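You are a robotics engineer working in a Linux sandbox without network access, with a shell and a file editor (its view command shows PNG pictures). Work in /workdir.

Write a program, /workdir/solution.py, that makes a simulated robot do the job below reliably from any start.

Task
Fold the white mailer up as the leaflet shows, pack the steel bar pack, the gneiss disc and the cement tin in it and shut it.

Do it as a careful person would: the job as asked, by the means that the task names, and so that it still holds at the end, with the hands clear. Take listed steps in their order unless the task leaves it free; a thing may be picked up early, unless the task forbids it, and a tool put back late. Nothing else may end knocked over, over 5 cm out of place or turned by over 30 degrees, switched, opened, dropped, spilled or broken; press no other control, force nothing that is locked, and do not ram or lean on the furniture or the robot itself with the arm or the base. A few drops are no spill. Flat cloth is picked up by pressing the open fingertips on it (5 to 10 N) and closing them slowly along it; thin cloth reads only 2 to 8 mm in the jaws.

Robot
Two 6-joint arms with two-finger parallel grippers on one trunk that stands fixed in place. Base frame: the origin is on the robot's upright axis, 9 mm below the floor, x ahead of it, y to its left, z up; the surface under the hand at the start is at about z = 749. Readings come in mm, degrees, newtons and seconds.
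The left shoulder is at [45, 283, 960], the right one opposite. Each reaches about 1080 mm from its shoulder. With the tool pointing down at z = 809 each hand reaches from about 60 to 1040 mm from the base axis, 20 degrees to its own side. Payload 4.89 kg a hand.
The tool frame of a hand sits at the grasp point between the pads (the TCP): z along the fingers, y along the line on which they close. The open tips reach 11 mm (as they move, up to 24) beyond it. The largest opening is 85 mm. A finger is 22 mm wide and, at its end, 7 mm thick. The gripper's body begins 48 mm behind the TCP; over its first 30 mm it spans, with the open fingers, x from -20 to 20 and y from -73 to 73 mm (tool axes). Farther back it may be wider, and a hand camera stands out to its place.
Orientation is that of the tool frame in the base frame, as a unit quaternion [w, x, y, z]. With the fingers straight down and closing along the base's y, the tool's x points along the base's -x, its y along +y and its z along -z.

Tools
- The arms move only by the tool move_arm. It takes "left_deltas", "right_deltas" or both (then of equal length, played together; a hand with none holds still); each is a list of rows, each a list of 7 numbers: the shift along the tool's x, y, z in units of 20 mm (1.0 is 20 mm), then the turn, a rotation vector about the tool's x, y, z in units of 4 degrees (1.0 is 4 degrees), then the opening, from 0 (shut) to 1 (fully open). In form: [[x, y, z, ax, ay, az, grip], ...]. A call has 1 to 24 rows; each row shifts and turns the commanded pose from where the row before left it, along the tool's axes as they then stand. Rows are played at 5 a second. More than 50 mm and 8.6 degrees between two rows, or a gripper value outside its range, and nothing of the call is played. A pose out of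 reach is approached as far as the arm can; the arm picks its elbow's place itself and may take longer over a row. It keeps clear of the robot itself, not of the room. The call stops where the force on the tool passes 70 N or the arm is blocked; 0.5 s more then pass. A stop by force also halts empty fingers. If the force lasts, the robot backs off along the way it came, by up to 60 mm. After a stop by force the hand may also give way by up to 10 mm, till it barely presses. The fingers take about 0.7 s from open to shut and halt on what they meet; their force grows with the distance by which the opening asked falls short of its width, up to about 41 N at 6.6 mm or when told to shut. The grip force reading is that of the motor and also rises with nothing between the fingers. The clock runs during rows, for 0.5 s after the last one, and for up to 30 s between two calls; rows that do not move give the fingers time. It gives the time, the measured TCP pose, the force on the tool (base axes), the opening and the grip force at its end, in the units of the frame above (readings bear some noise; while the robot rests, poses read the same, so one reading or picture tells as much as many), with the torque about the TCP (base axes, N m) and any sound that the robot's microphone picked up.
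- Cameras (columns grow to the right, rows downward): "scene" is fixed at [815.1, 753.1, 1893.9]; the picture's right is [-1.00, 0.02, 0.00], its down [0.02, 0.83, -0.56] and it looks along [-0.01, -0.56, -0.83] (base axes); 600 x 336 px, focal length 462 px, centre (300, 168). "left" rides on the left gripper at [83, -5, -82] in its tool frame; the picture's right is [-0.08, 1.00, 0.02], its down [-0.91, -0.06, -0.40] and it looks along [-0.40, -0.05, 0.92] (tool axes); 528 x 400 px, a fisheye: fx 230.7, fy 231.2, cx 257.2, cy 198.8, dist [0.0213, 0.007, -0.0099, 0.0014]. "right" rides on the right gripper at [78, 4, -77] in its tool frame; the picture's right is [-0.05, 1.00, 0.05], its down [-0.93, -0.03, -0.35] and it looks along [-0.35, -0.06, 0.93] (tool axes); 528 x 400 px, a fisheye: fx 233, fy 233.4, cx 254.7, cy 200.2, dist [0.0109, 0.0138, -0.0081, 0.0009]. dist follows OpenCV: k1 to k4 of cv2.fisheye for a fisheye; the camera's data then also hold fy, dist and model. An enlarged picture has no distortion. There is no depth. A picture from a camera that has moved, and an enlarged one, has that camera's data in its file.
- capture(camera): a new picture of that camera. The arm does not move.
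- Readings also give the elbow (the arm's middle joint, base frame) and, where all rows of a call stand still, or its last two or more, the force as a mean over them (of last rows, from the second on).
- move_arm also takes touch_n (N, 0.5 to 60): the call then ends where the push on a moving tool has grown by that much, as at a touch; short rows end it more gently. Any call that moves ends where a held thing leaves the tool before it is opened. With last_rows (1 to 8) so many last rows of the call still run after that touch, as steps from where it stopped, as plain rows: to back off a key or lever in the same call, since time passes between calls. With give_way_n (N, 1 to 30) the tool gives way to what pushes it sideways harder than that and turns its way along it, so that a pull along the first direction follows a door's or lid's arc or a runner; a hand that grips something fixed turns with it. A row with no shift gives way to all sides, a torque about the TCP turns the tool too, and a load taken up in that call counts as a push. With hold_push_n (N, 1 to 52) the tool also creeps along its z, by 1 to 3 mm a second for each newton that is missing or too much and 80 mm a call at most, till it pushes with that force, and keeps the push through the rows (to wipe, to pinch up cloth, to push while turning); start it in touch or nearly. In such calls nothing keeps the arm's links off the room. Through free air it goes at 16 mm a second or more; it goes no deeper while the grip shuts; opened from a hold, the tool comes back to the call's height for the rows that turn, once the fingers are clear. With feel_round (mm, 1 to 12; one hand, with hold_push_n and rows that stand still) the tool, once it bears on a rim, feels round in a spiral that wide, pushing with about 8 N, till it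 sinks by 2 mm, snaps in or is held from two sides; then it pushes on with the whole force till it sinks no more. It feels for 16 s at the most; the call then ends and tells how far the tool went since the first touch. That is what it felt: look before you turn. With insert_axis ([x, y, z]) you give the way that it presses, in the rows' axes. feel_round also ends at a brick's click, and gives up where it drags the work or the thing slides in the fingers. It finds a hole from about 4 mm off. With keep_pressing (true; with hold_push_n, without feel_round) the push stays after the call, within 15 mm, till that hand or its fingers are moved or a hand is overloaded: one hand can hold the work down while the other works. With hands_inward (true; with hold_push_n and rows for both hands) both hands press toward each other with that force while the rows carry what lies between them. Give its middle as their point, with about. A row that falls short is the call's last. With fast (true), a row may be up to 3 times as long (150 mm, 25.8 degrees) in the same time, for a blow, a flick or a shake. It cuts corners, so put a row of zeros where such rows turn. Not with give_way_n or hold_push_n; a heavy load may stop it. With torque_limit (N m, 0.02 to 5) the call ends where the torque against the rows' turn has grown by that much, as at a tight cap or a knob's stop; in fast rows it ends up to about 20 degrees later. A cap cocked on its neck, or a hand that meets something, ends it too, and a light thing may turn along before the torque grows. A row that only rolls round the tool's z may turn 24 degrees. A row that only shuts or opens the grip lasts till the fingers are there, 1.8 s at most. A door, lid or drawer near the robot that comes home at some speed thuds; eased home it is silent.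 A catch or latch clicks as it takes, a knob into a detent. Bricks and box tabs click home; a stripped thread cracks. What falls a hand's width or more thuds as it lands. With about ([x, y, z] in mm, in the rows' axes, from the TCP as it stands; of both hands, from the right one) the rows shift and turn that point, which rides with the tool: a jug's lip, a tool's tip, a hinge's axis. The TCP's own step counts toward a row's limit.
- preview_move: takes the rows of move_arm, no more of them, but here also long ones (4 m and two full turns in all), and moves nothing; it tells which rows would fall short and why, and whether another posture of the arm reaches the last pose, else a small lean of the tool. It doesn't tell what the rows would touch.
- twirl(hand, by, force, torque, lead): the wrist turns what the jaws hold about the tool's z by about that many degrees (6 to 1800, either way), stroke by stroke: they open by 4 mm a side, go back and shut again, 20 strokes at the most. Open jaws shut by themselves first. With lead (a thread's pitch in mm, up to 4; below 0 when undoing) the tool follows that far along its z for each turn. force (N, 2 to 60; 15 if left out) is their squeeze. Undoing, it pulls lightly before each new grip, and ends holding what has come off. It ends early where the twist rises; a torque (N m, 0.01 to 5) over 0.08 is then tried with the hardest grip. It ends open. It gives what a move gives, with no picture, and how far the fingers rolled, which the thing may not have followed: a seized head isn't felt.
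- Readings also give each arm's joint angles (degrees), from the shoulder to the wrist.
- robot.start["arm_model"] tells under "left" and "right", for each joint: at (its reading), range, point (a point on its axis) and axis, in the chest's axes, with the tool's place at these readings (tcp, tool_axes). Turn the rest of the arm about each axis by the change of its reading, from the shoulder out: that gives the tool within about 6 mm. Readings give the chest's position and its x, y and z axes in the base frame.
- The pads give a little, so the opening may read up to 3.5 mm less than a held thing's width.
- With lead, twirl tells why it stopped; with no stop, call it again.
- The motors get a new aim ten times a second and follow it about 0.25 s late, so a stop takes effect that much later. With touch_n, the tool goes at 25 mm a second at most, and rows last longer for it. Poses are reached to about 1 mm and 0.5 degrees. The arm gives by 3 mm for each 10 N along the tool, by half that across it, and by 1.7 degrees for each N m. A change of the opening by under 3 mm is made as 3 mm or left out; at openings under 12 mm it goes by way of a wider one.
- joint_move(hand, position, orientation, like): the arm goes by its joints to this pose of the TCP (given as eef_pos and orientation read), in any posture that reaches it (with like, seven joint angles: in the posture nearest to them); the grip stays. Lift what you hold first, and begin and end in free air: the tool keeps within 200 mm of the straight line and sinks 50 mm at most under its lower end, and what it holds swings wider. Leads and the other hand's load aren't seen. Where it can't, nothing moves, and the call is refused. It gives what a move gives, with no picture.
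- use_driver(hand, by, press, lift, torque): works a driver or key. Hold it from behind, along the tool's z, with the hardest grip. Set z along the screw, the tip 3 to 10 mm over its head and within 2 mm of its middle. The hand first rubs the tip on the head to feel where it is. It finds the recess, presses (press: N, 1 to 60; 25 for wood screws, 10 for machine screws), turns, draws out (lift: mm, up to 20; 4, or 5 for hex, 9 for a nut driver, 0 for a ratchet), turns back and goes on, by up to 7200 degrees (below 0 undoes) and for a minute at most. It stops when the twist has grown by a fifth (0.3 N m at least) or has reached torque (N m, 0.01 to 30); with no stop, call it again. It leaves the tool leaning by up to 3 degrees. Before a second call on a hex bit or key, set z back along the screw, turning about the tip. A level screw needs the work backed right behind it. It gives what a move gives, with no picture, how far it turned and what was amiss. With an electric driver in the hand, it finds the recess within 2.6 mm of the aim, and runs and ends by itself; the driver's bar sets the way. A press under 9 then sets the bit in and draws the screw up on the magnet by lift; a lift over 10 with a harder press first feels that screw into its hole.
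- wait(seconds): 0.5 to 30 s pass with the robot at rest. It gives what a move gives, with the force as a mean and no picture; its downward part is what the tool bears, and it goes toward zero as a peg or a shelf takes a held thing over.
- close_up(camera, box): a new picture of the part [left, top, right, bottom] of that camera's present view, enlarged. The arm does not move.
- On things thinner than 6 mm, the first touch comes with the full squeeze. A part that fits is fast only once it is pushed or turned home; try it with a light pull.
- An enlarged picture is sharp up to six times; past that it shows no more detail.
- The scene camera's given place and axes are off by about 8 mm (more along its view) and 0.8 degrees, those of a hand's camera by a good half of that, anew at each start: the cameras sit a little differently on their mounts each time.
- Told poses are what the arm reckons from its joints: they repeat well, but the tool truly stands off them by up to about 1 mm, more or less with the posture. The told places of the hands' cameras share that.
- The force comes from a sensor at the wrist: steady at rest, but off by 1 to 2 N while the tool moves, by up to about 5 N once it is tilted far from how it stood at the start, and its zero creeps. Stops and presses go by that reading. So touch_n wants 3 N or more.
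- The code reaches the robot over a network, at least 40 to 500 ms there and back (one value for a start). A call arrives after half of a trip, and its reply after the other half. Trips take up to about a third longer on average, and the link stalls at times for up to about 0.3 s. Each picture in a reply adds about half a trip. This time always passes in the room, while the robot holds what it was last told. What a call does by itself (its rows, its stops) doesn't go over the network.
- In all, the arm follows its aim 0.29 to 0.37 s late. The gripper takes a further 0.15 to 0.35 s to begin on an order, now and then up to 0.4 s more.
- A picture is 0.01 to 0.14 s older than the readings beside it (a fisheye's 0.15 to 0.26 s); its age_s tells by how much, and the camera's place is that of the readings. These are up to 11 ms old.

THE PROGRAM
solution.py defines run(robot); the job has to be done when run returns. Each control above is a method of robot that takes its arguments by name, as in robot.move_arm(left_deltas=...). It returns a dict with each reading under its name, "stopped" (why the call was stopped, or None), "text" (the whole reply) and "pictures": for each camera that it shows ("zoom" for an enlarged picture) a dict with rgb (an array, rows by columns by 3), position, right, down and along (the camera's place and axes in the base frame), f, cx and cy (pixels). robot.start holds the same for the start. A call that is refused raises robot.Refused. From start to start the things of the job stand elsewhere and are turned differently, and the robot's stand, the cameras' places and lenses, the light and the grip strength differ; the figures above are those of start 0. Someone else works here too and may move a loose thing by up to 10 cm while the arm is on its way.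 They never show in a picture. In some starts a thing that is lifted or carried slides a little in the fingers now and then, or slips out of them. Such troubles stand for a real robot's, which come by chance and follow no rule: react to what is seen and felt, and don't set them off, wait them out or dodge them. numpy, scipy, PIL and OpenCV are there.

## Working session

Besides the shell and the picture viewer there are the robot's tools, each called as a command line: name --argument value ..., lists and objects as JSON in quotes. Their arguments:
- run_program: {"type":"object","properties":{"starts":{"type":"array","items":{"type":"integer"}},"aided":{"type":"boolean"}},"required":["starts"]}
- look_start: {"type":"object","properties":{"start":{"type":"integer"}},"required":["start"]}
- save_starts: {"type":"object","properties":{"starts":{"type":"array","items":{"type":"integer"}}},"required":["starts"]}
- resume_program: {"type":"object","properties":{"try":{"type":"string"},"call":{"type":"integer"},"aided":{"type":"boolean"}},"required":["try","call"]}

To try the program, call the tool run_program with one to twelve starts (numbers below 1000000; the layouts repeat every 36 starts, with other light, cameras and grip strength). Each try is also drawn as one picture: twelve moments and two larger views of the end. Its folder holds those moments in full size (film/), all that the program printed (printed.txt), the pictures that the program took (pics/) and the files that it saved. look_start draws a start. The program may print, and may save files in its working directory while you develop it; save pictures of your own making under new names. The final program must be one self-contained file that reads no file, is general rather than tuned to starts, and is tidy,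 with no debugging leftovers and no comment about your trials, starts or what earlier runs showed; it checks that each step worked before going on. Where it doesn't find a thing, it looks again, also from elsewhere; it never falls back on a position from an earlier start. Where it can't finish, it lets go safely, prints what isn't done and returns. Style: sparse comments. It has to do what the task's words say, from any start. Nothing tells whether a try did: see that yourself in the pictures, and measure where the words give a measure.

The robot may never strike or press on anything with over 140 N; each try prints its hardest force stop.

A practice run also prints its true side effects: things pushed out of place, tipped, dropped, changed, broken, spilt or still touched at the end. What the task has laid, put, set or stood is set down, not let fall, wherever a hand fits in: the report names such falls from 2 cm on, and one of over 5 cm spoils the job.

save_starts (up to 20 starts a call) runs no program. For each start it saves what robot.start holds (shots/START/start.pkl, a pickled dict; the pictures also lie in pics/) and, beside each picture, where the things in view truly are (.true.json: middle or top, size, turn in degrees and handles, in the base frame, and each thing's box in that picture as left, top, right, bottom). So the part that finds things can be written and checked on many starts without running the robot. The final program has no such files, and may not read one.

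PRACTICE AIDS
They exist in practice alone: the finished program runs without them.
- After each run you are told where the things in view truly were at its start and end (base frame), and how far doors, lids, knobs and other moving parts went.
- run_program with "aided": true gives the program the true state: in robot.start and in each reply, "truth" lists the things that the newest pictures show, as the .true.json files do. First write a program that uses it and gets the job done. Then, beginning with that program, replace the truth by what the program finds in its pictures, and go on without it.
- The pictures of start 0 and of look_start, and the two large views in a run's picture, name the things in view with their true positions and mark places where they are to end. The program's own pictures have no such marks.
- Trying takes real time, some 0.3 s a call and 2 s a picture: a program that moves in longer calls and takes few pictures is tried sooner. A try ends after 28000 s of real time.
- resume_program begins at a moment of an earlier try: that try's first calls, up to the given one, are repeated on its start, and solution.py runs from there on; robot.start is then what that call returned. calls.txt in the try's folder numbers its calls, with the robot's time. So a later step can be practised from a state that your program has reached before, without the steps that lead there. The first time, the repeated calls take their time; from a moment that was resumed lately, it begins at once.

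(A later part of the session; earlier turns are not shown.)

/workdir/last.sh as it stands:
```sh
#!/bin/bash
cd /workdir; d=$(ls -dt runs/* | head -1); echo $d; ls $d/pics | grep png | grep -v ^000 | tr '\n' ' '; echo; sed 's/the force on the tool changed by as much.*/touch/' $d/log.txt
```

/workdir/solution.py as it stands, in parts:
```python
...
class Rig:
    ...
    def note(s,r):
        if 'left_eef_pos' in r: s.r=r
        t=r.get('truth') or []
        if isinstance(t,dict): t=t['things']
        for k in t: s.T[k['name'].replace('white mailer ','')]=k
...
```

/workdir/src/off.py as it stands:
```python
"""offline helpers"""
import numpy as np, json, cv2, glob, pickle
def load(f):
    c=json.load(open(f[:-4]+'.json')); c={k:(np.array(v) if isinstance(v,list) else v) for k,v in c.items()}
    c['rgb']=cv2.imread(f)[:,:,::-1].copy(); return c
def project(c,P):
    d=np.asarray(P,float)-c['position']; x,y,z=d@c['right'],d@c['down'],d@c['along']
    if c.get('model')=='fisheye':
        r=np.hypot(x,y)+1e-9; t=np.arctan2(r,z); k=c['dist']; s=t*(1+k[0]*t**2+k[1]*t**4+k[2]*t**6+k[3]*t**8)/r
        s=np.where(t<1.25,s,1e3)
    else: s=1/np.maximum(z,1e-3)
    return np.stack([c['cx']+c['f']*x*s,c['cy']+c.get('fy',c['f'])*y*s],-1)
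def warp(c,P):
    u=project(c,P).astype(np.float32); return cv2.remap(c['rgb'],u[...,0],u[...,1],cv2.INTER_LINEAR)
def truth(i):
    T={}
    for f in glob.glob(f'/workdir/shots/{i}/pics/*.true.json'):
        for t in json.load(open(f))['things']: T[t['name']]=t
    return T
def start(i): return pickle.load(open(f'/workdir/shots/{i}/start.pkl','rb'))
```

View /tmp/m.png

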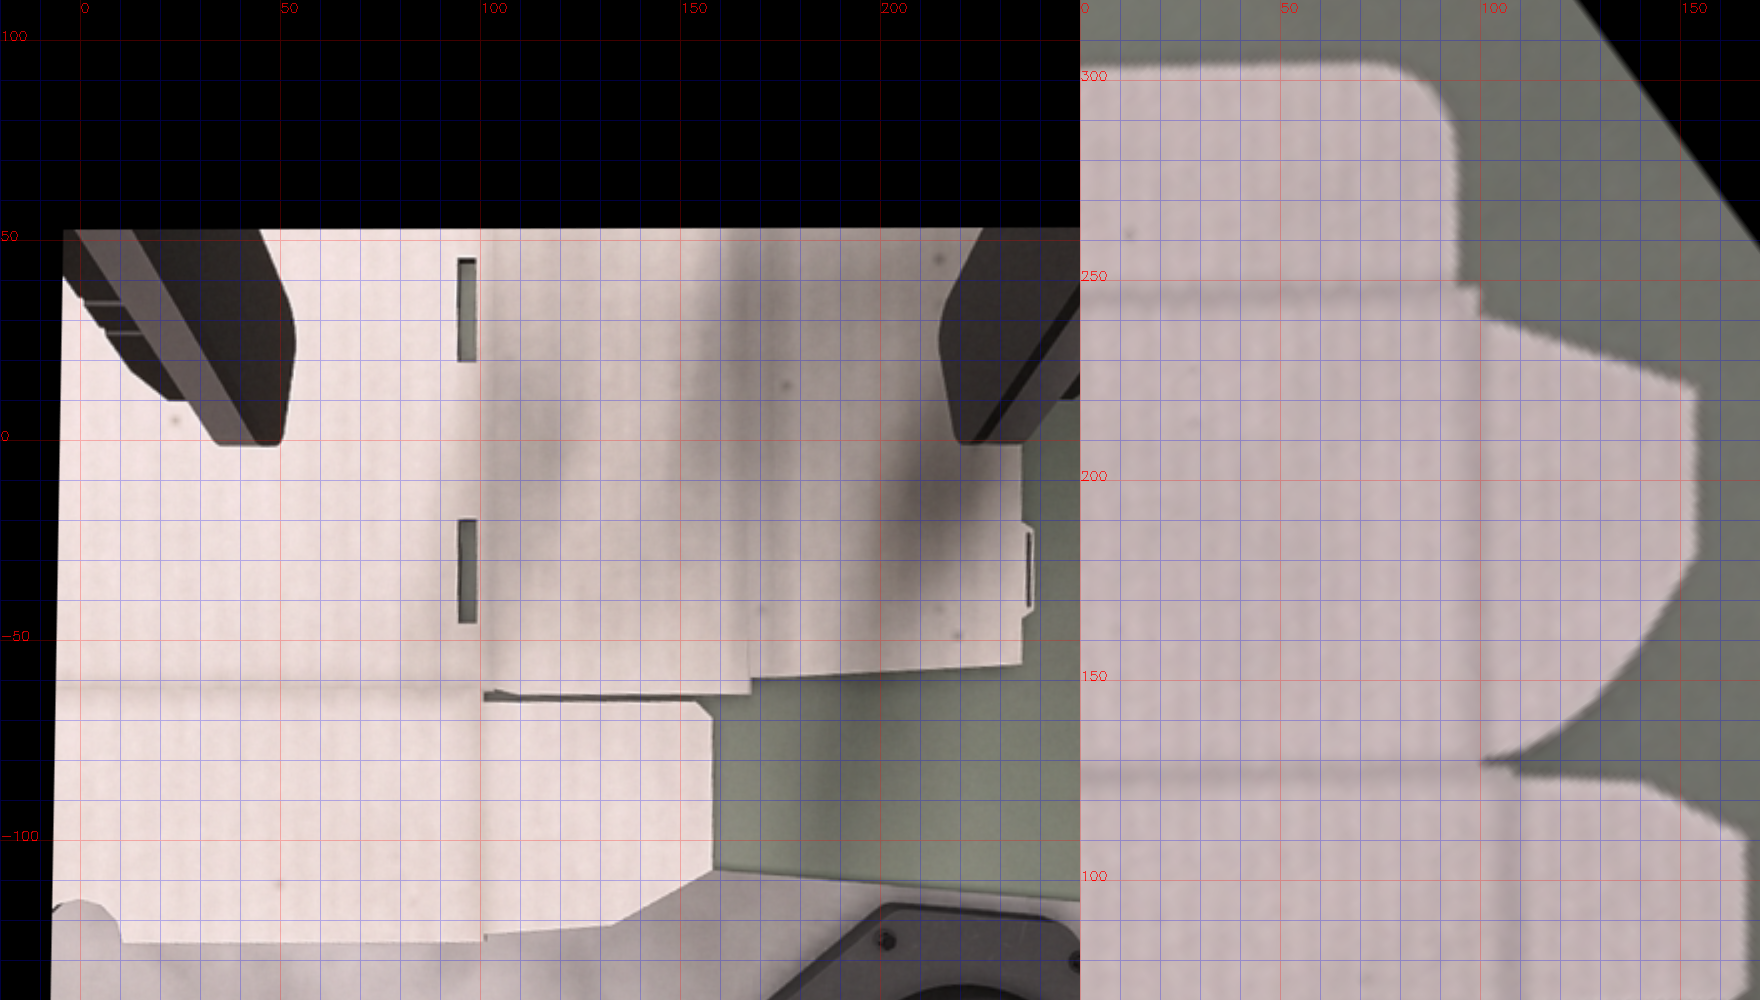

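View /tmp/m1.png

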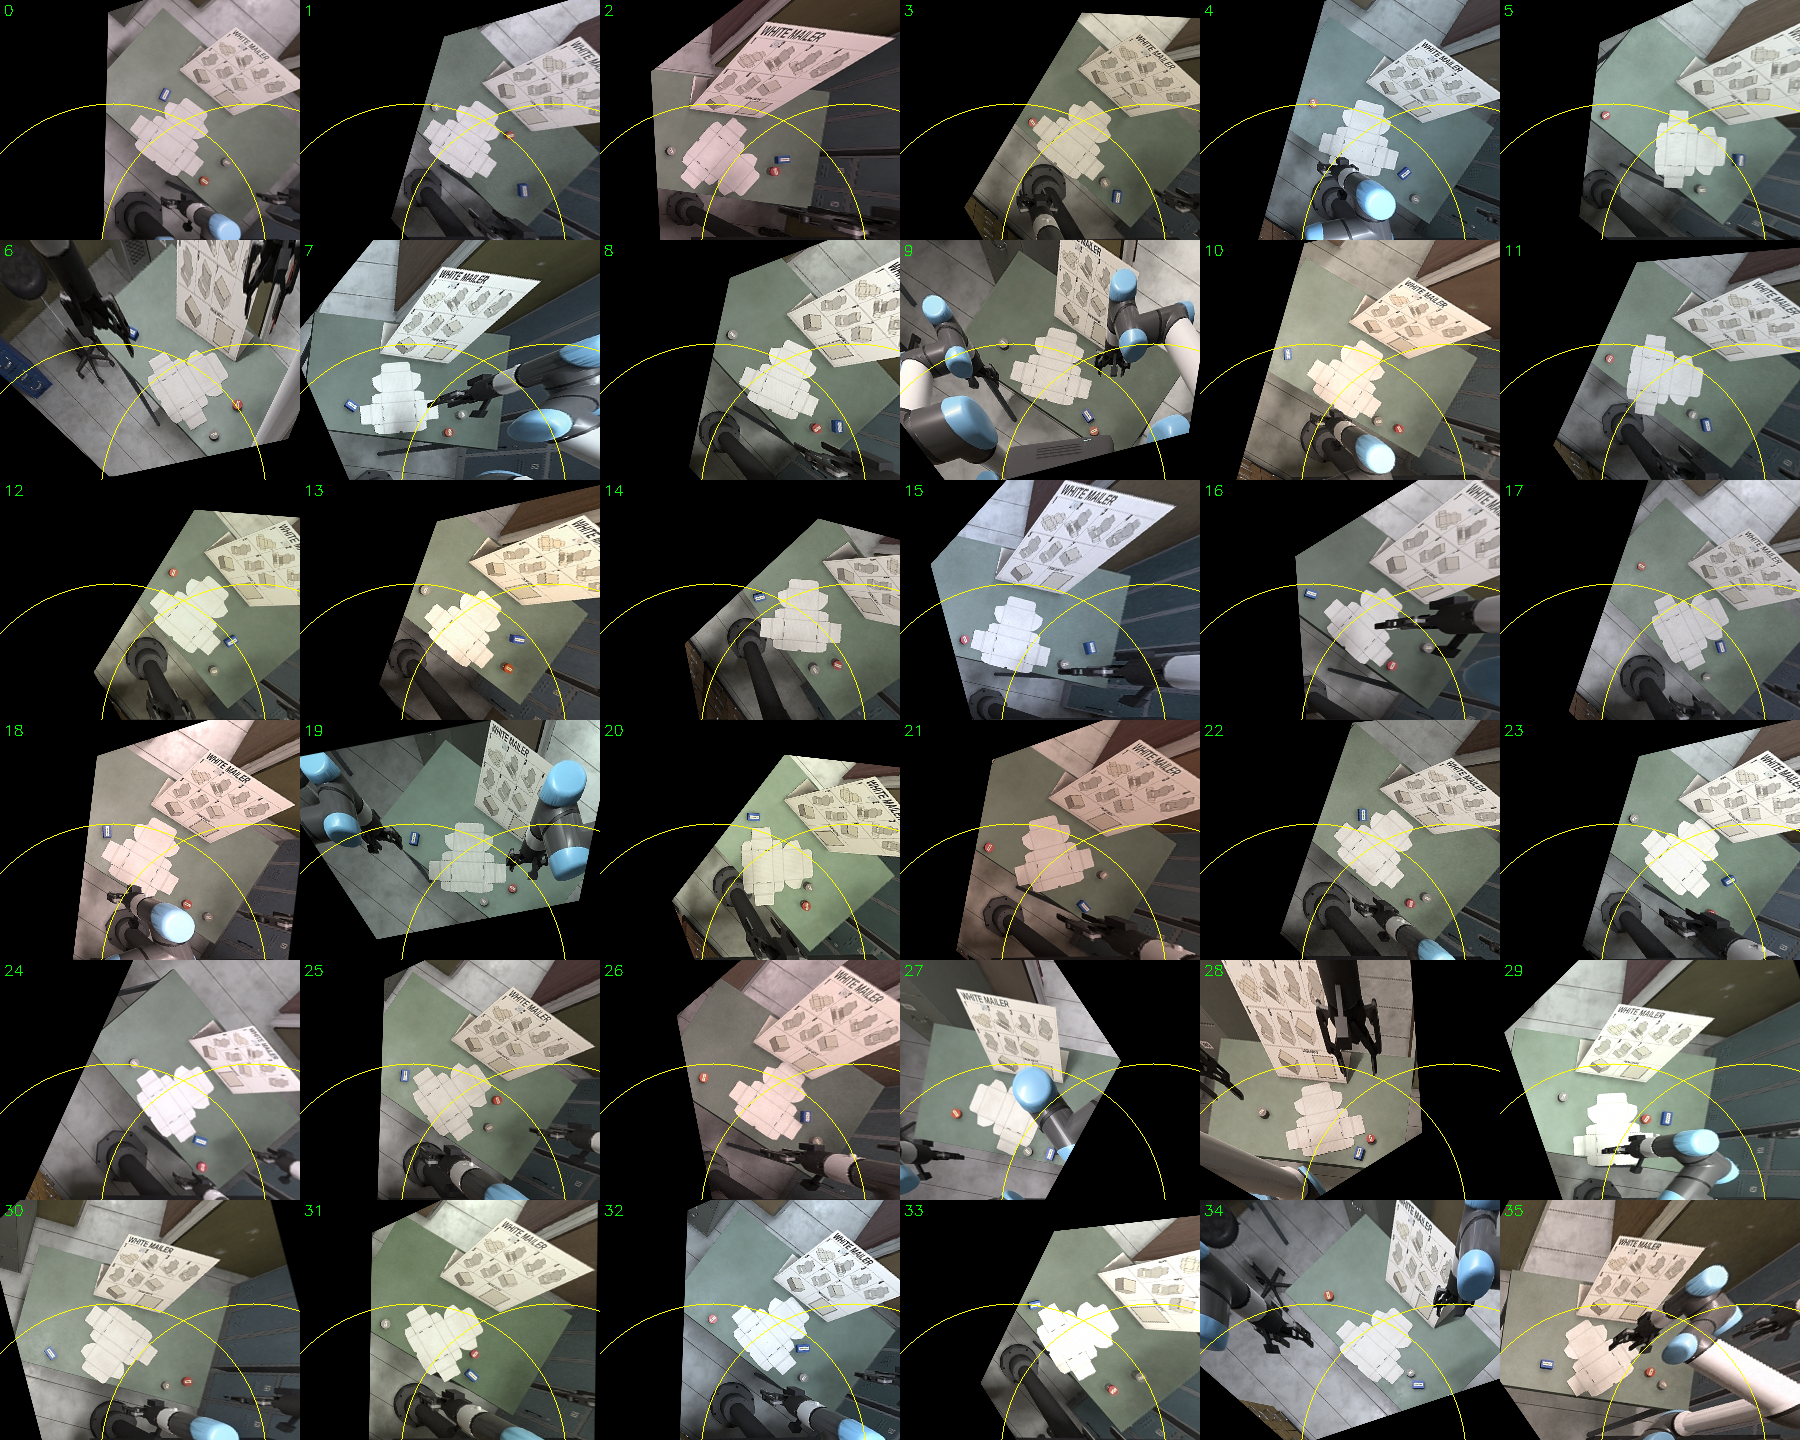

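```bash
cd /workdir
cat > src/10_geom.py <<'E'
"""Folds the white mailer as its leaflet shows, packs three things in it and shuts it.

Lengths are in mm, angles in degrees. The box frame lies on the table under the middle of
the mailer's floor: x to its right, y toward the lid, z up. A side is +1 (right) or -1 (left).
"""
import cv2
import numpy as np
from scipy import ndimage
from scipy.optimize import least_squares
from scipy.spatial.transform import Rotation

X, Y, Z = np.eye(3)
HAND = {1: "right", -1: "left"}


class Failed(Exception):
    """A step did not work."""


def vec(*values):
    return np.array(values, float)


def unit(v):
    v = np.asarray(v, float)
    return v / np.linalg.norm(v, axis=-1, keepdims=True)


def sin(degrees):
    return np.sin(np.radians(degrees))


def cos(degrees):
    return np.cos(np.radians(degrees))


def bearing(v):
    return np.degrees(np.arctan2(v[..., 1], v[..., 0]))


def wrap(degrees):
    return (degrees + 180) % 360 - 180


def turn(axis, degrees):
    return Rotation.from_rotvec(np.asarray(axis) * np.radians(degrees)).as_matrix()


def frame(origin, axes=np.eye(3)):
    T = np.eye(4)
    T[:3, :3], T[:3, 3] = axes, origin
    return T


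def flat_frame(x, y, z, yaw):
    return frame((x, y, z), turn(Z, yaw))


def apply(T, points):
    return np.asarray(points, float) @ T[:3, :3].T + T[:3, 3]


def lifted(points, z):
    points = np.asarray(points, float)
    return np.concatenate([points, np.full(points.shape[:-1] + (1,), float(z))], -1)


# ---------------------------------------------------------------- the mailer's die cut

CARD = 3.0
HALF_DEPTH = 61.5
EAR_X, SIDE_X, TOP_X, INNER_X, END_X = 100.0, 103.3, 166.2, 173.1, 233.0
LID_Y, FLAP_Y, END_Y, WING_X = 124.5, 244.0, 301.0, 91.7
HEIGHT = 64.5


def die_cut():
    """Each panel's parent, a point of its crease, the crease's axis and its flat outline."""
    def both(half):
        return half + [(-x, y) for x, y in half[::-1]]

    d = HALF_DEPTH
    panels = {
        "floor": (None, (0, 0), X, both([(SIDE_X, -d), (SIDE_X, d)])),
        "front": ("floor", (0, -d), -X, both([(0.1, -113.7), (5.3, -115.1), (9.1, -119), (10.5, -124.2),
                                              (EAR_X, -124.2), (EAR_X, -d)])),
        "back": ("floor", (0, d), X, both([(EAR_X, d), (EAR_X, LID_Y)])),
        "lid": ("back", (0, LID_Y), X, both([(WING_X, LID_Y), (WING_X, FLAP_Y)])),
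        "flap": ("lid", (0, FLAP_Y), X, both([(86.5, FLAP_Y), (86.5, 279), (83.6, 290), (75.5, 298), (64.5, END_Y)])),
    }
    ear = [(EAR_X, 64.6), (152.3, 64.6), (156.3, 68.5), (156.3, 106), (131.6, 120), (EAR_X, 122.2)]
    wing = [(WING_X, 128), (100, 129), (120, 143), (133, 159), (144.8, 179), (144.8, 220), (WING_X, 238.5)]
    for s in HAND:
        for name, parent, x, outline in (
                ("front ear", "front", EAR_X, [(x, -y) for x, y in ear[::-1]]),
                ("back ear", "back", EAR_X, ear),
                ("wing", "lid", WING_X, wing),
                ("outer", "floor", SIDE_X, [(SIDE_X, -63), (TOP_X, -63), (TOP_X, 63), (SIDE_X, 63)]),
                ("top", ("outer", s), TOP_X, [(TOP_X, -59), (INNER_X, -58.7), (INNER_X, 58.7), (TOP_X, 59)]),
                ("inner", ("top", s), INNER_X, [(INNER_X, -58.7), (END_X, -55.5), (END_X, 55.5), (INNER_X, 58.7)])):
            panels[name, s] = (parent, (s * x, 0), -s * Y, [(s * u, v) for u, v in outline[::s]])
    return panels


PANELS = die_cut()


def panel_frames(angles):
    """What takes each flat panel to its place in the box frame, at these crease angles."""
    frames = {None: np.eye(4)}
    for name, (parent, crease, axis, _) in PANELS.items():
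        R, pivot = turn(axis, angles.get(name, 0.0)), vec(*crease, CARD / 2)
        frames[name] = frames[parent] @ frame(pivot - R @ pivot, R)
    return frames
E
cat > src/20_arms.py <<'E'


# ---------------------------------------------------------------- the arms

FULL_OPENING = 85.0
PAD = 7.0


def tip_length(opening):
    """How far the fingertips reach beyond the TCP."""
    return np.sqrt(57.5 ** 2 - (opening / 2 - 5.5) ** 2) - 33.2


def hand_axes(lean=(0, 0), camera=-90):
    """Tool axes with the wrist leaning by so many degrees toward +x and +y, the camera at that bearing."""
    down = np.array([[1, 0, 0], [0, -1, 0], [0, 0, -1.0]])
    return turn(vec(-lean[1], lean[0], 0), 1) @ turn(Z, camera) @ down


def hand_pose(tip, lean=(0, 0), camera=-90, opening=0.0, corner=(0, 0)):
    """The TCP's pose that puts the fingertips' middle, or a point that far from it in tool x and y, at tip."""
    R = hand_axes(lean, camera)
    return frame(vec(*tip) - R @ vec(*corner, tip_length(opening)), R)


def lean_and_roll(T):
    """A hand's lean, and how far its camera is turned from facing the robot."""
    up = -T[:3, 2]
    lean = np.degrees(np.arccos(np.clip(up[2], -1, 1))) * up[:2] / (np.hypot(*up[:2]) + 1e-9)
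    return vec(*lean, wrap(bearing(turn(vec(-lean[1], lean[0], 0), -1) @ T[:3, 0]) - 180))


def joint_room(side, T):
    """How many degrees the arm keeps from its joint limits and singular postures at the poses T."""
    mirror = vec(1, -side, 1)
    z, x = T[..., :3, 2] * mirror, T[..., :3, 0] * mirror
    wrist = T[..., :3, 3] * mirror - 242.1 * z - vec(60, 420, 960)
    span = np.maximum(np.hypot(wrist[..., 0], wrist[..., 1]), 134.0)
    heading = bearing(wrist) + np.degrees(np.arcsin(133.9 / span))
    out = np.stack([cos(heading), sin(heading), 0 * heading], -1)
    across = np.cross(Z, out)
    link = unit(np.cross(z, across))
    end = wrist - 100 * link
    r, h = (end * out).sum(-1), end[..., 2]
    elbow = np.degrees(np.arccos(np.clip((r * r + h * h - 425 ** 2 - 392.3 ** 2) / (2 * 425 * 392.3), -1, 1)))
    shoulder = np.degrees(np.arctan2(r, h) - np.arctan2(392.3 * sin(elbow), 425 + 392.3 * cos(elbow)))
    pitch = shoulder + elbow + np.degrees(np.arctan2(link[..., 2], (link * out).sum(-1)))
    swing = np.degrees(np.arccos(np.abs((z * across).sum(-1))))
    roll = np.degrees(np.arccos(np.clip(-(x * link).sum(-1), -1, 1)))
    return np.minimum.reduce([elbow - 15, 160 - elbow, 112 - shoulder, 273 - pitch, swing - 10, 175 - roll])


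class Arms:
    """Turns paths of poses in the base frame into move_arm calls."""

    def __init__(self, robot):
        self.robot, self.reading = robot, robot.start
        self.aim = {s: self.pose(s) for s in HAND}
        self.opening = {s: min(self.width(s), FULL_OPENING) for s in HAND}
        self.heard = ""

    def pose(self, side):
        w, x, y, z = self.reading[HAND[side] + "_orientation"]
        return frame(self.reading[HAND[side] + "_eef_pos"], Rotation.from_quat([x, y, z, w]).as_matrix())

    def width(self, side):
        return self.reading[HAND[side] + "_grip_width"]

    def force(self, side):
        return vec(*self.reading[HAND[side] + "_wrist_force"])

    def tip(self, side):
        return apply(self.pose(side), (0, 0, tip_length(self.width(side))))

    def shifted(self, side, shift):
        return frame(shift) @ self.aim[side]

    def note(self, reading):
        self.reading = reading
        self.heard += " ".join(line for line in reading["text"].splitlines() if "sound" in line or "heard" in line)

    def wait(self, seconds):
        self.note(self.robot.wait(seconds=seconds))

    def rows(self, paths, speed):
        """Evenly timed poses along the paths, one list for each hand."""
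        count = max(map(len, paths.values()))
        keys = {}
        for s, path in paths.items():
            poses = [self.aim[s], *path] + [path[-1]] * (count - len(path))
            keys[s] = np.array([[*T[:3, 3], *lean_and_roll(T)] for T in poses])
        steps = [np.diff(k, axis=0) for k in keys.values()]
        cost = np.max([np.maximum(np.linalg.norm(d[:, :3], axis=1) / min(speed / 5, 45),
                                  (np.linalg.norm(d[:, 3:5], axis=1) + abs(d[:, 5])) / 8) for d in steps], axis=0)
        clock = np.r_[0, np.cumsum(cost + 1e-6)]
        ticks = np.linspace(0, clock[-1], int(np.ceil(clock[-1])) + 1)[1:]
        spaced = {s: np.array([np.interp(ticks, clock, column) for column in k.T]).T for s, k in keys.items()}
        return {s: [frame(k[:3], hand_axes(k[3:5], k[5] + 180)) for k in rows] for s, rows in spaced.items()}

    def move(self, paths, speed=200, opening=None, rest=0, **options):
        """Follows a path with each hand given. Returns whether a touch ended the move."""
        poses = {s: path + path[-1:] * rest for s, path in self.rows(paths, speed).items()}
        if opening is not None:
            self.opening.update({s: opening for s in paths})
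        for first in range(0, len(next(iter(poses.values()))), 24):
            deltas = {}
            for s, path in poses.items():
                deltas[HAND[s] + "_deltas"] = rows = []
                for T in path[first:first + 24]:
                    step = np.linalg.inv(self.aim[s]) @ T
                    spin = Rotation.from_matrix(step[:3, :3]).as_rotvec(degrees=True)
                    rows.append(np.r_[step[:3, 3] / 20, spin / 4, self.opening[s] / FULL_OPENING].tolist())
                    self.aim[s] = T
            self.note(self.robot.move_arm(**deltas, **options))
            stopped = self.reading["stopped"]
            if stopped or "hold_push_n" in options:
                self.aim.update({s: self.pose(s) for s in paths})
            if stopped and "as was asked" not in stopped:
                raise Failed("a move was stopped: " + stopped)
            if stopped:
                return True
        return False

    def grip(self, side, opening):
        self.move({side: [self.aim[side]]}, opening=opening)
        return self.width(side)

    def press(self, side, newtons):
        """Presses straight down, and goes on doing so until this hand is moved again."""
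        down = self.aim[side][:3, :3].T @ -Z
        self.move({side: [self.aim[side]]}, rest=4, hold_push_n=newtons, keep_pressing=True, insert_axis=down.tolist())
E
cat > /tmp/a.py <<'E'
import sys; sys.path.insert(0,'/workdir/src')
from off import *
exec(open('/workdir/src/10_geom.py').read()+open('/workdir/src/20_arms.py').read().replace("return np.minimum.reduce","print(np.round([-heading,shoulder,elbow,pitch,swing,roll],1));return np.minimum.reduce"))
for i in (0,6,7,29):
    s=start(i)
    class R: start=s
    a=Arms(R)
    for h in HAND: joint_room(h,a.pose(h)); print(s[HAND[h]+'_joint angles'],s[HAND[h]+'_eef_pos'],lean_and_roll(a.pose(h)).round(),s['chest position'])
q=[0.15, -0.375, 0.871, 0.278]; joint_room(1,frame([722.2, 18.7, 776.6],Rotation.from_quat(q[1:]+q[:1]).as_matrix())); print([13.5, 51.0, 0.0, 84.8, 149.2, 55.4, -28.9])
P=np.array([[*start(i)['left_eef_pos'],*start(i)['right_eef_pos'],*start(i)['chest position']] for i in range(36)]); print(P.min(0),P.max(0))
E
python3 /tmp/a.py
```

```text
[ 14.1   5.7  96.6 102.2  90.   14.1]
[14.1, 5.7, 0.0, 96.6, 102.3, 90.0, 14.1] [536.7, -161.8, 1057.8] [-0. -0.  0.] [-0.1, -0.2, 960.0]
[  6.4  -0.9 109.4 108.5  90.    6.3]
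[6.4, -0.8, 0.0, 109.3, 108.5, 90.0, 6.3] [507.8, 235.1, 1018.4] [-0. -0. -0.] [-0.1, -0.2, 960.0]
[ -3.7  14.8  92.8 107.6  90.    3.7]
[-3.7, 14.8, 0.0, 92.8, 107.6, 90.0, -3.7] [649.7, -323.7, 1010.1] [-0. -0.  0.] [-0.2, -0.1, 960.1]
[ 13.6   7.5 103.9 111.4  90.   13.6]
[13.6, 7.6, 0.0, 103.9, 111.5, 90.0, 13.6] [534.9, 167.8, 995.8] [-0. -0.  0.] [-0.2, -0.1, 960.1]
[ 34.4  15.9  90.7 106.7  89.9  34.4]
[34.4, 16.0, 0.0, 90.6, 106.7, 90.0, 34.4] [473.7, 25.2, 1014.7] [-0. -0.  0.] [-0.0, 0.0, 959.9]
[-34.6  -1.4 115.1 113.7  90.   34.6]
[-34.6, -1.3, 0.0, 115.1, 113.7, 90.0, -34.5] [505.7, 564.5, 985.1] [-0. -0.  0.] [-0.0, 0.0, 959.9]
[ 36.8  17.4  82.9 100.3  90.   36.8]
[36.8, 17.5, 0.0, 82.8, 100.3, 90.0, 36.8] [470.9, 54.5, 1053.3] [-0. -0.  0.] [-0.0, 0.1, 960.1]
[-50.8  -8.  120.  112.   90.   50.8]
[-50.9, -8.0, 0.0, 120.0, 112.1, 90.0, -50.9] [419.5, 649.4, 991.8] [-0. -0.  0.] [-0.0, 0.1, 960.1]
[ 13.5  50.8  85.  149.3  55.4  28.8]
[13.5, 51.0, 0.0, 84.8, 149.2, 55.4, -28.9]
[ 3.857e+02  1.263e+02  9.673e+02  4.693e+02 -3.348e+02  9.663e+02
 -2.000e-01 -2.000e-01  9.598e+02] [6.9750e+02 6.4940e+02 1.0753e+03 6.8540e+02 6.6200e+01 1.0782e+03
 2.0000e-01 2.0000e-01 9.6030e+02]
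```

```bash
cd /workdir; cat > src/50_fold.py <<'E'


# ---------------------------------------------------------------- folding

def outside(name, angles, u, v):
    """Where the point (u, v) of a flat panel's underside is at these crease angles."""
    return apply(panel_frames(angles)[name], (u, v, 0))


class Folder:
    """The hands' strokes on the mailer, which lies at self.box."""

    def __init__(self, arms):
        self.arms, self.box = arms, np.eye(4)

    def at(self, *args, **kwargs):
        return self.box @ hand_pose(*args, **kwargs)

    def local(self, point):
        return apply(np.linalg.inv(self.box), point)

    def go(self, side, *path, **options):
        return self.arms.move({side: list(path)}, **options)

    def nudged(self, side, *shift):
        return self.arms.shifted(side, self.box[:3, :3] @ vec(*shift))

    def aside(self, side):
        return self.at((side * 220, -70, 170), (side * 15, 0))

    def lift_edge(self, side, edge, outward, camera, path):
        """Presses a fingertip against a flat panel's edge and carries that edge along path by friction."""
        edge, outward = vec(*edge, 0), vec(*outward, 0)
        start = edge + (PAD + 9) * outward
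        self.go(side, self.at(start + 120 * Z, camera=camera), self.at(start + 7 * Z, camera=camera), opening=0)
        if not self.go(side, self.nudged(side, 0, 0, -12), speed=10, touch_n=4):
            self.go(side, self.at(start - Z, camera=camera))
        if not self.go(side, self.nudged(side, *(-17 * outward)), speed=8, touch_n=4):
            raise Failed("the panel's edge was not felt")
        here = self.arms.aim[side]
        self.go(side, *[frame(self.box[:3, :3] @ (p - edge)) @ here for p in path], speed=60)
        self.trace("lifted")
        self.go(side, self.nudged(side, *(path[len(path) // 4] - path[-1] + 18 * outward) * (X + Y)), speed=150)

    def raise_back(self, side):
        arms, camera = self.arms, -90 + 90 * side
        hold = dict(lean=(0, -50), opening=FULL_OPENING, corner=(11, 0))
        self.go(-side, self.at((0, -60, 90), **hold), self.at((0, -36, 30), **hold), self.at((0, -36, 6), **hold), opening=FULL_OPENING)
        arms.press(-side, 35)
        edge = [outside("back", {"back": a}, 0, END_Y - 1 - min(a / 5, 3)) for a in range(1, 46, 4)]
        self.lift_edge(side, (0, END_Y), (0, 1), camera, edge)
        self.trace("released")
        def push(angle, r, lean, corner=PAD, overlap=0):
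            T = self.at(outside("back", {"back": angle}, 0, HALF_DEPTH + r), (0, lean), camera, corner=(0, side * corner))
            return T @ frame(overlap * Z)
        path = [push(9, 256, 20, 13, 18)] + [push(a, 233, 20, 13, 18) for a in range(9, 70, 10)]
        path += [push(80, 215, 20), push(95, 205, 22), push(108, 175, 25), push(114, 110, 25), push(114, 52, 25), push(128, 52, 18), push(142, 52, 10)]
        self.go(side, *path, speed=130)
        self.trace("pushed")
        arms.wait(6)
        self.trace("held",1)
        self.go(side, push(120, 52, 25), self.at((0, 100, 70), (0, 35), camera), self.at((side * 60, 170, 110), (0, 30), camera),
                self.at((side * 240, 150, 170), (side * 15, 10), -90 + 45 * side), self.aside(side))
        self.trace("back done",1)
        self.go(-side, self.nudged(-side, 0, -20, 50), self.aside(-side))

    def raise_front(self, side):
        arms = self.arms
        hold = dict(lean=(-side * 25, -3), camera=-90 - 90 * side, corner=(11, 0))
        def push(angle, r, overlap=0):
            point = outside("front", {"front": angle}, side * 35, -HALF_DEPTH - r)
            return self.at(point, (0, -35), corner=(-11, 0)) @ frame(overlap * Z)
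        arms.move({-side: [self.at((-side * 70, 5, 110), **hold), self.at((-side * 45, 14, 30), **hold), self.at((-side * 45, 14, 6), **hold)],
                   side: [self.at((side * 60, -170, 80), (0, -35)), push(-5, 85, 9), push(-5, 62, 9)]}, opening=0)
        arms.press(-side, 35)
        path = [push(a, 60, 9) for a in range(0, 55, 10)] + [push(a, 50) for a in np.linspace(60, 146, 8)]
        self.go(side, *path, speed=90)
        self.trace("pushed")
        arms.wait(6)
        self.trace("held",1)
        self.go(side, push(110, 52), push(70, 62), self.at((side * 60, -130, 110), (0, -25)), self.aside(side))
        self.trace("front done")

    def hold_floor(self, side):
        hold = dict(lean=(side * 25, 0), corner=(0, -side * PAD))
        self.go(side, self.at((side * 75, -5, 110), **hold), self.at((side * 35, 0, 25), **hold), self.at((side * 35, 0, 6), **hold), opening=0)
        self.arms.press(side, 30)

    def fold_ear(self, side, end):
        """Sweeps the front (end -1) or back (end 1) ear well past square, so that it springs back to nearly square."""
        def sweep(angle, r=42):
            x = EAR_X + r * cos(angle) + 13 * sin(angle)
            y = HALF_DEPTH + 2 - r * sin(angle) + 13 * cos(angle)
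            lean = np.interp(angle, (20, 100), (45 if end > 0 else 20, 20))
            return self.at((side * x, end * y, 20), (side * lean, np.interp(angle, (60, 120), (0, -8 if end > 0 else 0))))
        start = sweep(-12, 85)
        self.go(side, frame(90 * Z) @ sweep(-12, 120), start)
        self.go(side, *[sweep(a) for a in np.linspace(-25, 150, 11)], speed=90)
        self.trace("ear")
        self.arms.wait(3)
        self.go(side, sweep(110), sweep(75), frame(25 * Z) @ sweep(55, 65), self.at((side * 190, 0, 110), (side * 25, 0)))
        self.trace("ear done")

    def roll_side(self, side):
        arms, s = self.arms, side
        outer, top, inner = ("outer", s), ("top", s), ("inner", s)
        edge = [outside(outer, {outer: a}, s * (END_X - 1 - min(a / 5, 4)), 0) for a in range(1, 50, 4)]
        self.lift_edge(s, (s * END_X, 0), (s, 0), -90, edge)
        self.trace("released")
        def push(angle, r, lean):
            point = outside(outer, {outer: angle}, s * (SIDE_X + r), 0)
            return self.at(point, (s * lean, 0), corner=(0, s * 13)) @ frame(15 * Z)
        self.go(s, push(11, 150, 15), *[push(a, 122, 15) for a in range(12, 80, 11)], speed=120)
        self.trace("raised",1)
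        wide = 52
        def finger(x, z, opening=wide):
            return self.at((s * x, 0, z), opening=opening, corner=(0, s * opening / 2))
        self.go(s, self.at((s * 150, 0, 105)))
        arms.grip(s, wide)
        self.go(s, finger(112, 112), speed=80)
        self.trace("up")
        self.go(s, finger(88, 108), finger(68, 92), finger(57, 70), speed=70)
        self.trace("level",1)
        self.go(s, finger(56, 50), finger(58, 28), speed=50)
        self.trace("down",1)
        self.go(-s, self.nudged(-s, 0, 0, 14))
        self.trace("free")
        arms.grip(s, 0)
        self.trace("squeezed",2)
        arms.grip(s, 30)
        self.go(s, self.nudged(s, 0, 0, 80), self.aside(s))
        self.trace("side done",1)
E
cat > src/dev.py <<'E'


import time, traceback
np.set_printoptions(precision=1,suppress=True,linewidth=220)
LOG=open('log.txt','w')
def log(*a): print(*a,file=LOG,flush=True)
class Spy:
    def __init__(s,robot):
        s.r=robot; s.start=robot.start; s.Refused=robot.Refused; s.T={}; s.n=0; s.see(robot.start)
    def see(s,r):
        t=r.get('truth') or []
        if isinstance(t,dict): t=t['things']
        s.live=[k['name'].replace('white mailer ','') for k in t]
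        s.T.update(zip(s.live,t))
    def __getattr__(s,n):
        def f(**k):
            r=getattr(s.r,n)(**k); s.n+=1; s.see(r); return r
        return f
    def box(s):
        m=s.T['white mailer']; o=vec(*m['centre'][:2],m['foot_top_z'][0]); yaw=m['yaw']
        return flat_frame(*o,yaw)
    def angles(s):
        return ' '.join('%s=%.0f'%(''.join(w[0] for w in n.split()),s.T[n]['now']) for n in sorted(s.live) if abs(s.T[n].get('now',0))>=1)
def zoombox(cam,p,hw):
    d=p-cam['position']; z=d@cam['along']; u=cam['cx']+cam['f']*(d@cam['right'])/z; v=cam['cy']+cam['f']*(d@cam['down'])/z; w=cam['f']*hw/z
    return [max(0,int(u-w*1.78)),max(0,int(v-w)),min(600,int(u+w*1.78)),min(336,int(v+w))]
def trace(self,tag,pic=0):
    a=self.arms; r=a.robot
    if pic and PICS:
        if not hasattr(self,'_cam'): self._cam=r.capture(camera='scene')['pictures']['scene']
        r.close_up(camera='scene',box=zoombox(self._cam,apply(self.box,(0,0,90)),170))
    b=np.linalg.inv(self.box)@r.box()
    log('%3d %5.1f %-10s'%(r.n,a.reading['clock'],tag),*['%s%s e%.0f w%.0f F%s'%(HAND[h][0],self.local(a.tip(h)).round().astype(int),np.linalg.norm((a.pose(h)-a.aim[h])[:3,3]),a.width(h),(self.box[:3,:3].T@a.force(h)).round().astype(int)) for h in(-1,1)],
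        'box',np.r_[b[:2,3],bearing(b[:3,0]),r.T['white mailer']['tilt']].round().astype(int),r.angles())
    if pic==2: log([l for l in a.reading['text'].splitlines() if not l.startswith(('left','right','chest','clock'))])
Folder.trace=trace
PICS=True
E
cat > src/exp.py <<'E'
def run(robot):
    r=Spy(robot); a=Arms(r); f=Folder(a); f.box=r.box(); z=f.box[2,3]
    try:
        for n,to in(('gneiss disc',(640,-480)),('cement tin',(560,-480))):
            c=r.T[n]['centre']; P=lambda xy,h: hand_pose((*xy[:2],z+h),camera=180,opening=54)
            f.go(1,P(c,90),P(c,5),opening=80); a.grip(1,0); f.go(1,P(c,60),P(to,60),P(to,6)); a.grip(1,80); f.go(1,P(to,60))
        goal=f.box@flat_frame(215,-25,0,0)
        a.move({s:[f.at((s*150,140,80)),f.at((s*150,140,6))] for s in HAND},opening=0)
        for s in HAND: f.go(s,f.nudged(s,0,0,-12),speed=10,touch_n=4)
        f.trace('table')
        zz={s:f.local(a.tip(s))[2] for s in HAND}
        a.move({s:[f.at((s*131,135,zz[s]))] for s in HAND},speed=40); f.trace('caged')
        f.box=goal
        a.move({s:[f.at((s*131,135,zz[s]))] for s in HAND},speed=100); f.trace('moved')
        a.move({s:[f.at((s*137,137,10)),f.at((s*170,137,100)),f.aside(s)] for s in HAND}); f.trace('off',1)
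        f.box=r.box()
        f.raise_back(1); f.box=r.box()
        f.raise_front(-1); f.box=r.box()
        for s in(-1,1):
            if s==1: f.go(1,f.nudged(1,20,0,100),f.aside(1)); f.hold_floor(-1)
            f.fold_ear(s,-1); f.fold_ear(s,1); f.box=r.box()
        f.trace('ears',1)
        f.roll_side(1)
    except Exception: log(traceback.format_exc()); f.trace('error',2)
E
cat > build.sh <<'E'
#!/bin/bash
cd /workdir; cat src/[1-9]*.py > final.py; if [ "$1" = final ]; then cp final.py solution.py; else cat final.py src/dev.py src/exp.py > solution.py; fi; python3 -m py_compile solution.py
E
chmod +x build.sh; ./build.sh
```

```text
(no output)
```

run_program --starts '[0]' --aided true

```text
start 0: the program ran to its end; ended at 7 s after 5 calls; force stops 0; side effects: gneiss disc was let fall 4 cm into its place; picture: runs/010_start0/film.png
truly, at the start (base frame, mm): white mailer middle [732.0, 113.0, 751.0], turned -128.0 degrees; steel bar pack middle [1037.0, 122.0, 758.0], turned 152.0 degrees; white mailer inside top [735.0, 111.0, 752.0], turned -128.0 degrees; gneiss disc middle [630.0, -230.0, 759.0], turned 66.0 degrees; cement tin middle [521.0, -98.0, 758.0], turned 52.0 degrees; white mailer front wall middle [659.0, 170.0, 751.0], turned to 0.0 degrees (shut 90.0, open 0.0); white mailer right front ear middle [582.0, 69.0, 751.0], turned to -0.0 degrees (shut 90.0, open 0.0); white mailer right inner wall middle [607.0, -48.0, 751.0], turned to 0.0 degrees (shut 90.0, open 0.0); white mailer right wall top middle [628.0, -21.0, 751.0], turned to 0.0 degrees (shut 90.0, open 0.0); white mailer left front ear middle [737.0, 270.0, 751.0], turned to -0.0 degrees (shut 90.0, open 0.0); white mailer right outer wall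 middle [649.0, 7.0, 751.0], turned to 0.0 degrees (shut 90.0, open 0.0); white mailer right back ear middle [727.0, -43.0, 751.0], turned to 0.0 degrees (shut 90.0, open 0.0); white mailer left outer wall middle [815.0, 220.0, 751.0], turned to 0.0 degrees (shut 90.0, open 0.0); white mailer right lid wing middle [808.0, -91.0, 751.0], turned to 0.0 degrees (shut 90.0, open 0.0); white mailer left wall top middle [836.0, 248.0, 751.0], turned to 0.0 degrees (shut 90.0, open 0.0); white mailer back wall middle [806.0, 56.0, 751.0], turned to -0.0 degrees (shut 90.0, open 0.0)
truly, at the end (base frame, mm): white mailer middle [732.0, 113.0, 751.0], turned -128.0 degrees; steel bar pack middle [1037.0, 122.0, 758.0], turned 152.0 degrees; white mailer inside top [735.0, 111.0, 752.0], turned -128.0 degrees; gneiss disc middle [636.0, -363.0, 759.0], turned 81.0 degrees; cement tin middle [521.0, -98.0, 758.0], turned 52.0 degrees; white mailer front wall middle [659.0, 170.0, 751.0], turned to 0.0 degrees (shut 90.0, open 0.0); white mailer right front ear middle [582.0, 69.0, 751.0], turned to -0.0 degrees (shut 90.0, open 0.0); white mailer left front ear middle [737.0, 270.0, 751.0], turned to -0.0 degrees (shut 90.0, open 0.0); white mailer right outer wall middle [649.0, 7.0, 751.0], turned to 0.0 degrees (shut 90.0, open 0.0); white mailer right wall top middle [628.0, -21.0, 751.0], turned to 0.0 degrees (shut 90.0, open 0.0); white mailer right lid wing middle [808.0, -91.0, 751.0], turned to 0.0 degrees (shut 90.0, open 0.0); white mailer right inner wall middle [607.0, -48.0, 751.0], turned to 0.0 degrees (shut 90.0, open 0.0); white mailer left outer wall middle [815.0, 220.0, 751.0], turned to 0.0 degrees (shut 90.0, open 0.0); white mailer right back ear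 middle [727.0, -43.0, 751.0], turned to 0.0 degrees (shut 90.0, open 0.0); white mailer left wall top middle [836.0, 248.0, 751.0], turned to 0.0 degrees (shut 90.0, open 0.0); white mailer back wall middle [806.0, 56.0, 751.0], turned to -0.0 degrees (shut 90.0, open 0.0)
truly, parts that move: white mailer front wall turns from 90 (shut) to 0 (open) degrees: 0 at the start, 0 to 0 on the way, 0 at the end; white mailer right front ear turns from 90 (shut) to 0 (open) degrees: -0 at the start, -0 to -0 on the way, -0 at the end; white mailer right inner wall turns from 90 (shut) to 0 (open) degrees: 0 at the start, 0 to 0 on the way, 0 at the end; white mailer right wall top turns from 90 (shut) to 0 (open) degrees: 0 at the start, 0 to 0 on the way, 0 at the end; white mailer left front ear turns from 90 (shut) to 0 (open) degrees: -0 at the start, -0 to -0 on the way, -0 at the end; white mailer right outer wall turns from 90 (shut) to 0 (open) degrees: 0 at the start, 0 to 0 on the way, 0 at the end; white mailer right back ear turns from 90 (shut) to 0 (open) degrees: 0 at the start, 0 to 0 on the way, 0 at the end; white mailer left outer wall turns from 90 (shut) to 0 (open) degrees: 0 at the start, 0 to 0 on the way, 0 at the end
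```

```bash
/workdir/last.sh
```

```text
runs/010_start0
005_scene.png 006_zoom.png 
Traceback (most recent call last):
  File "solution.py", line 420, in run
    f.go(1,P(c,90),P(c,5),opening=80); a.grip(1,0); f.go(1,P(c,60),P(to,60),P(to,6)); a.grip(1,80); f.go(1,P(to,60))
                                                    ~~~~^^^^^^^^^^^^^^^^^^^^^^^^^^^^
  File "solution.py", line 268, in go
    return self.arms.move({side: list(path)}, **options)
           ~~~~~~~~~~~~~~^^^^^^^^^^^^^^^^^^^^^^^^^^^^^^^
  File "solution.py", line 233, in move
    raise Failed("a move was stopped: " + stopped)
<run_path>.Failed: a move was stopped: stopped in row 7 (right hand): the held thing left the tool; the commanded pose is now the measured one

  5   6.8 error      l[  42 -252  259] e0 w85 F[0 0 0] r[498 271  56] e0 w0 F[-1 -1  0] box [0 0 0 0] 
['stopped in row 7 (right hand): the held thing left the tool; the commanded pose is now the measured one']
```

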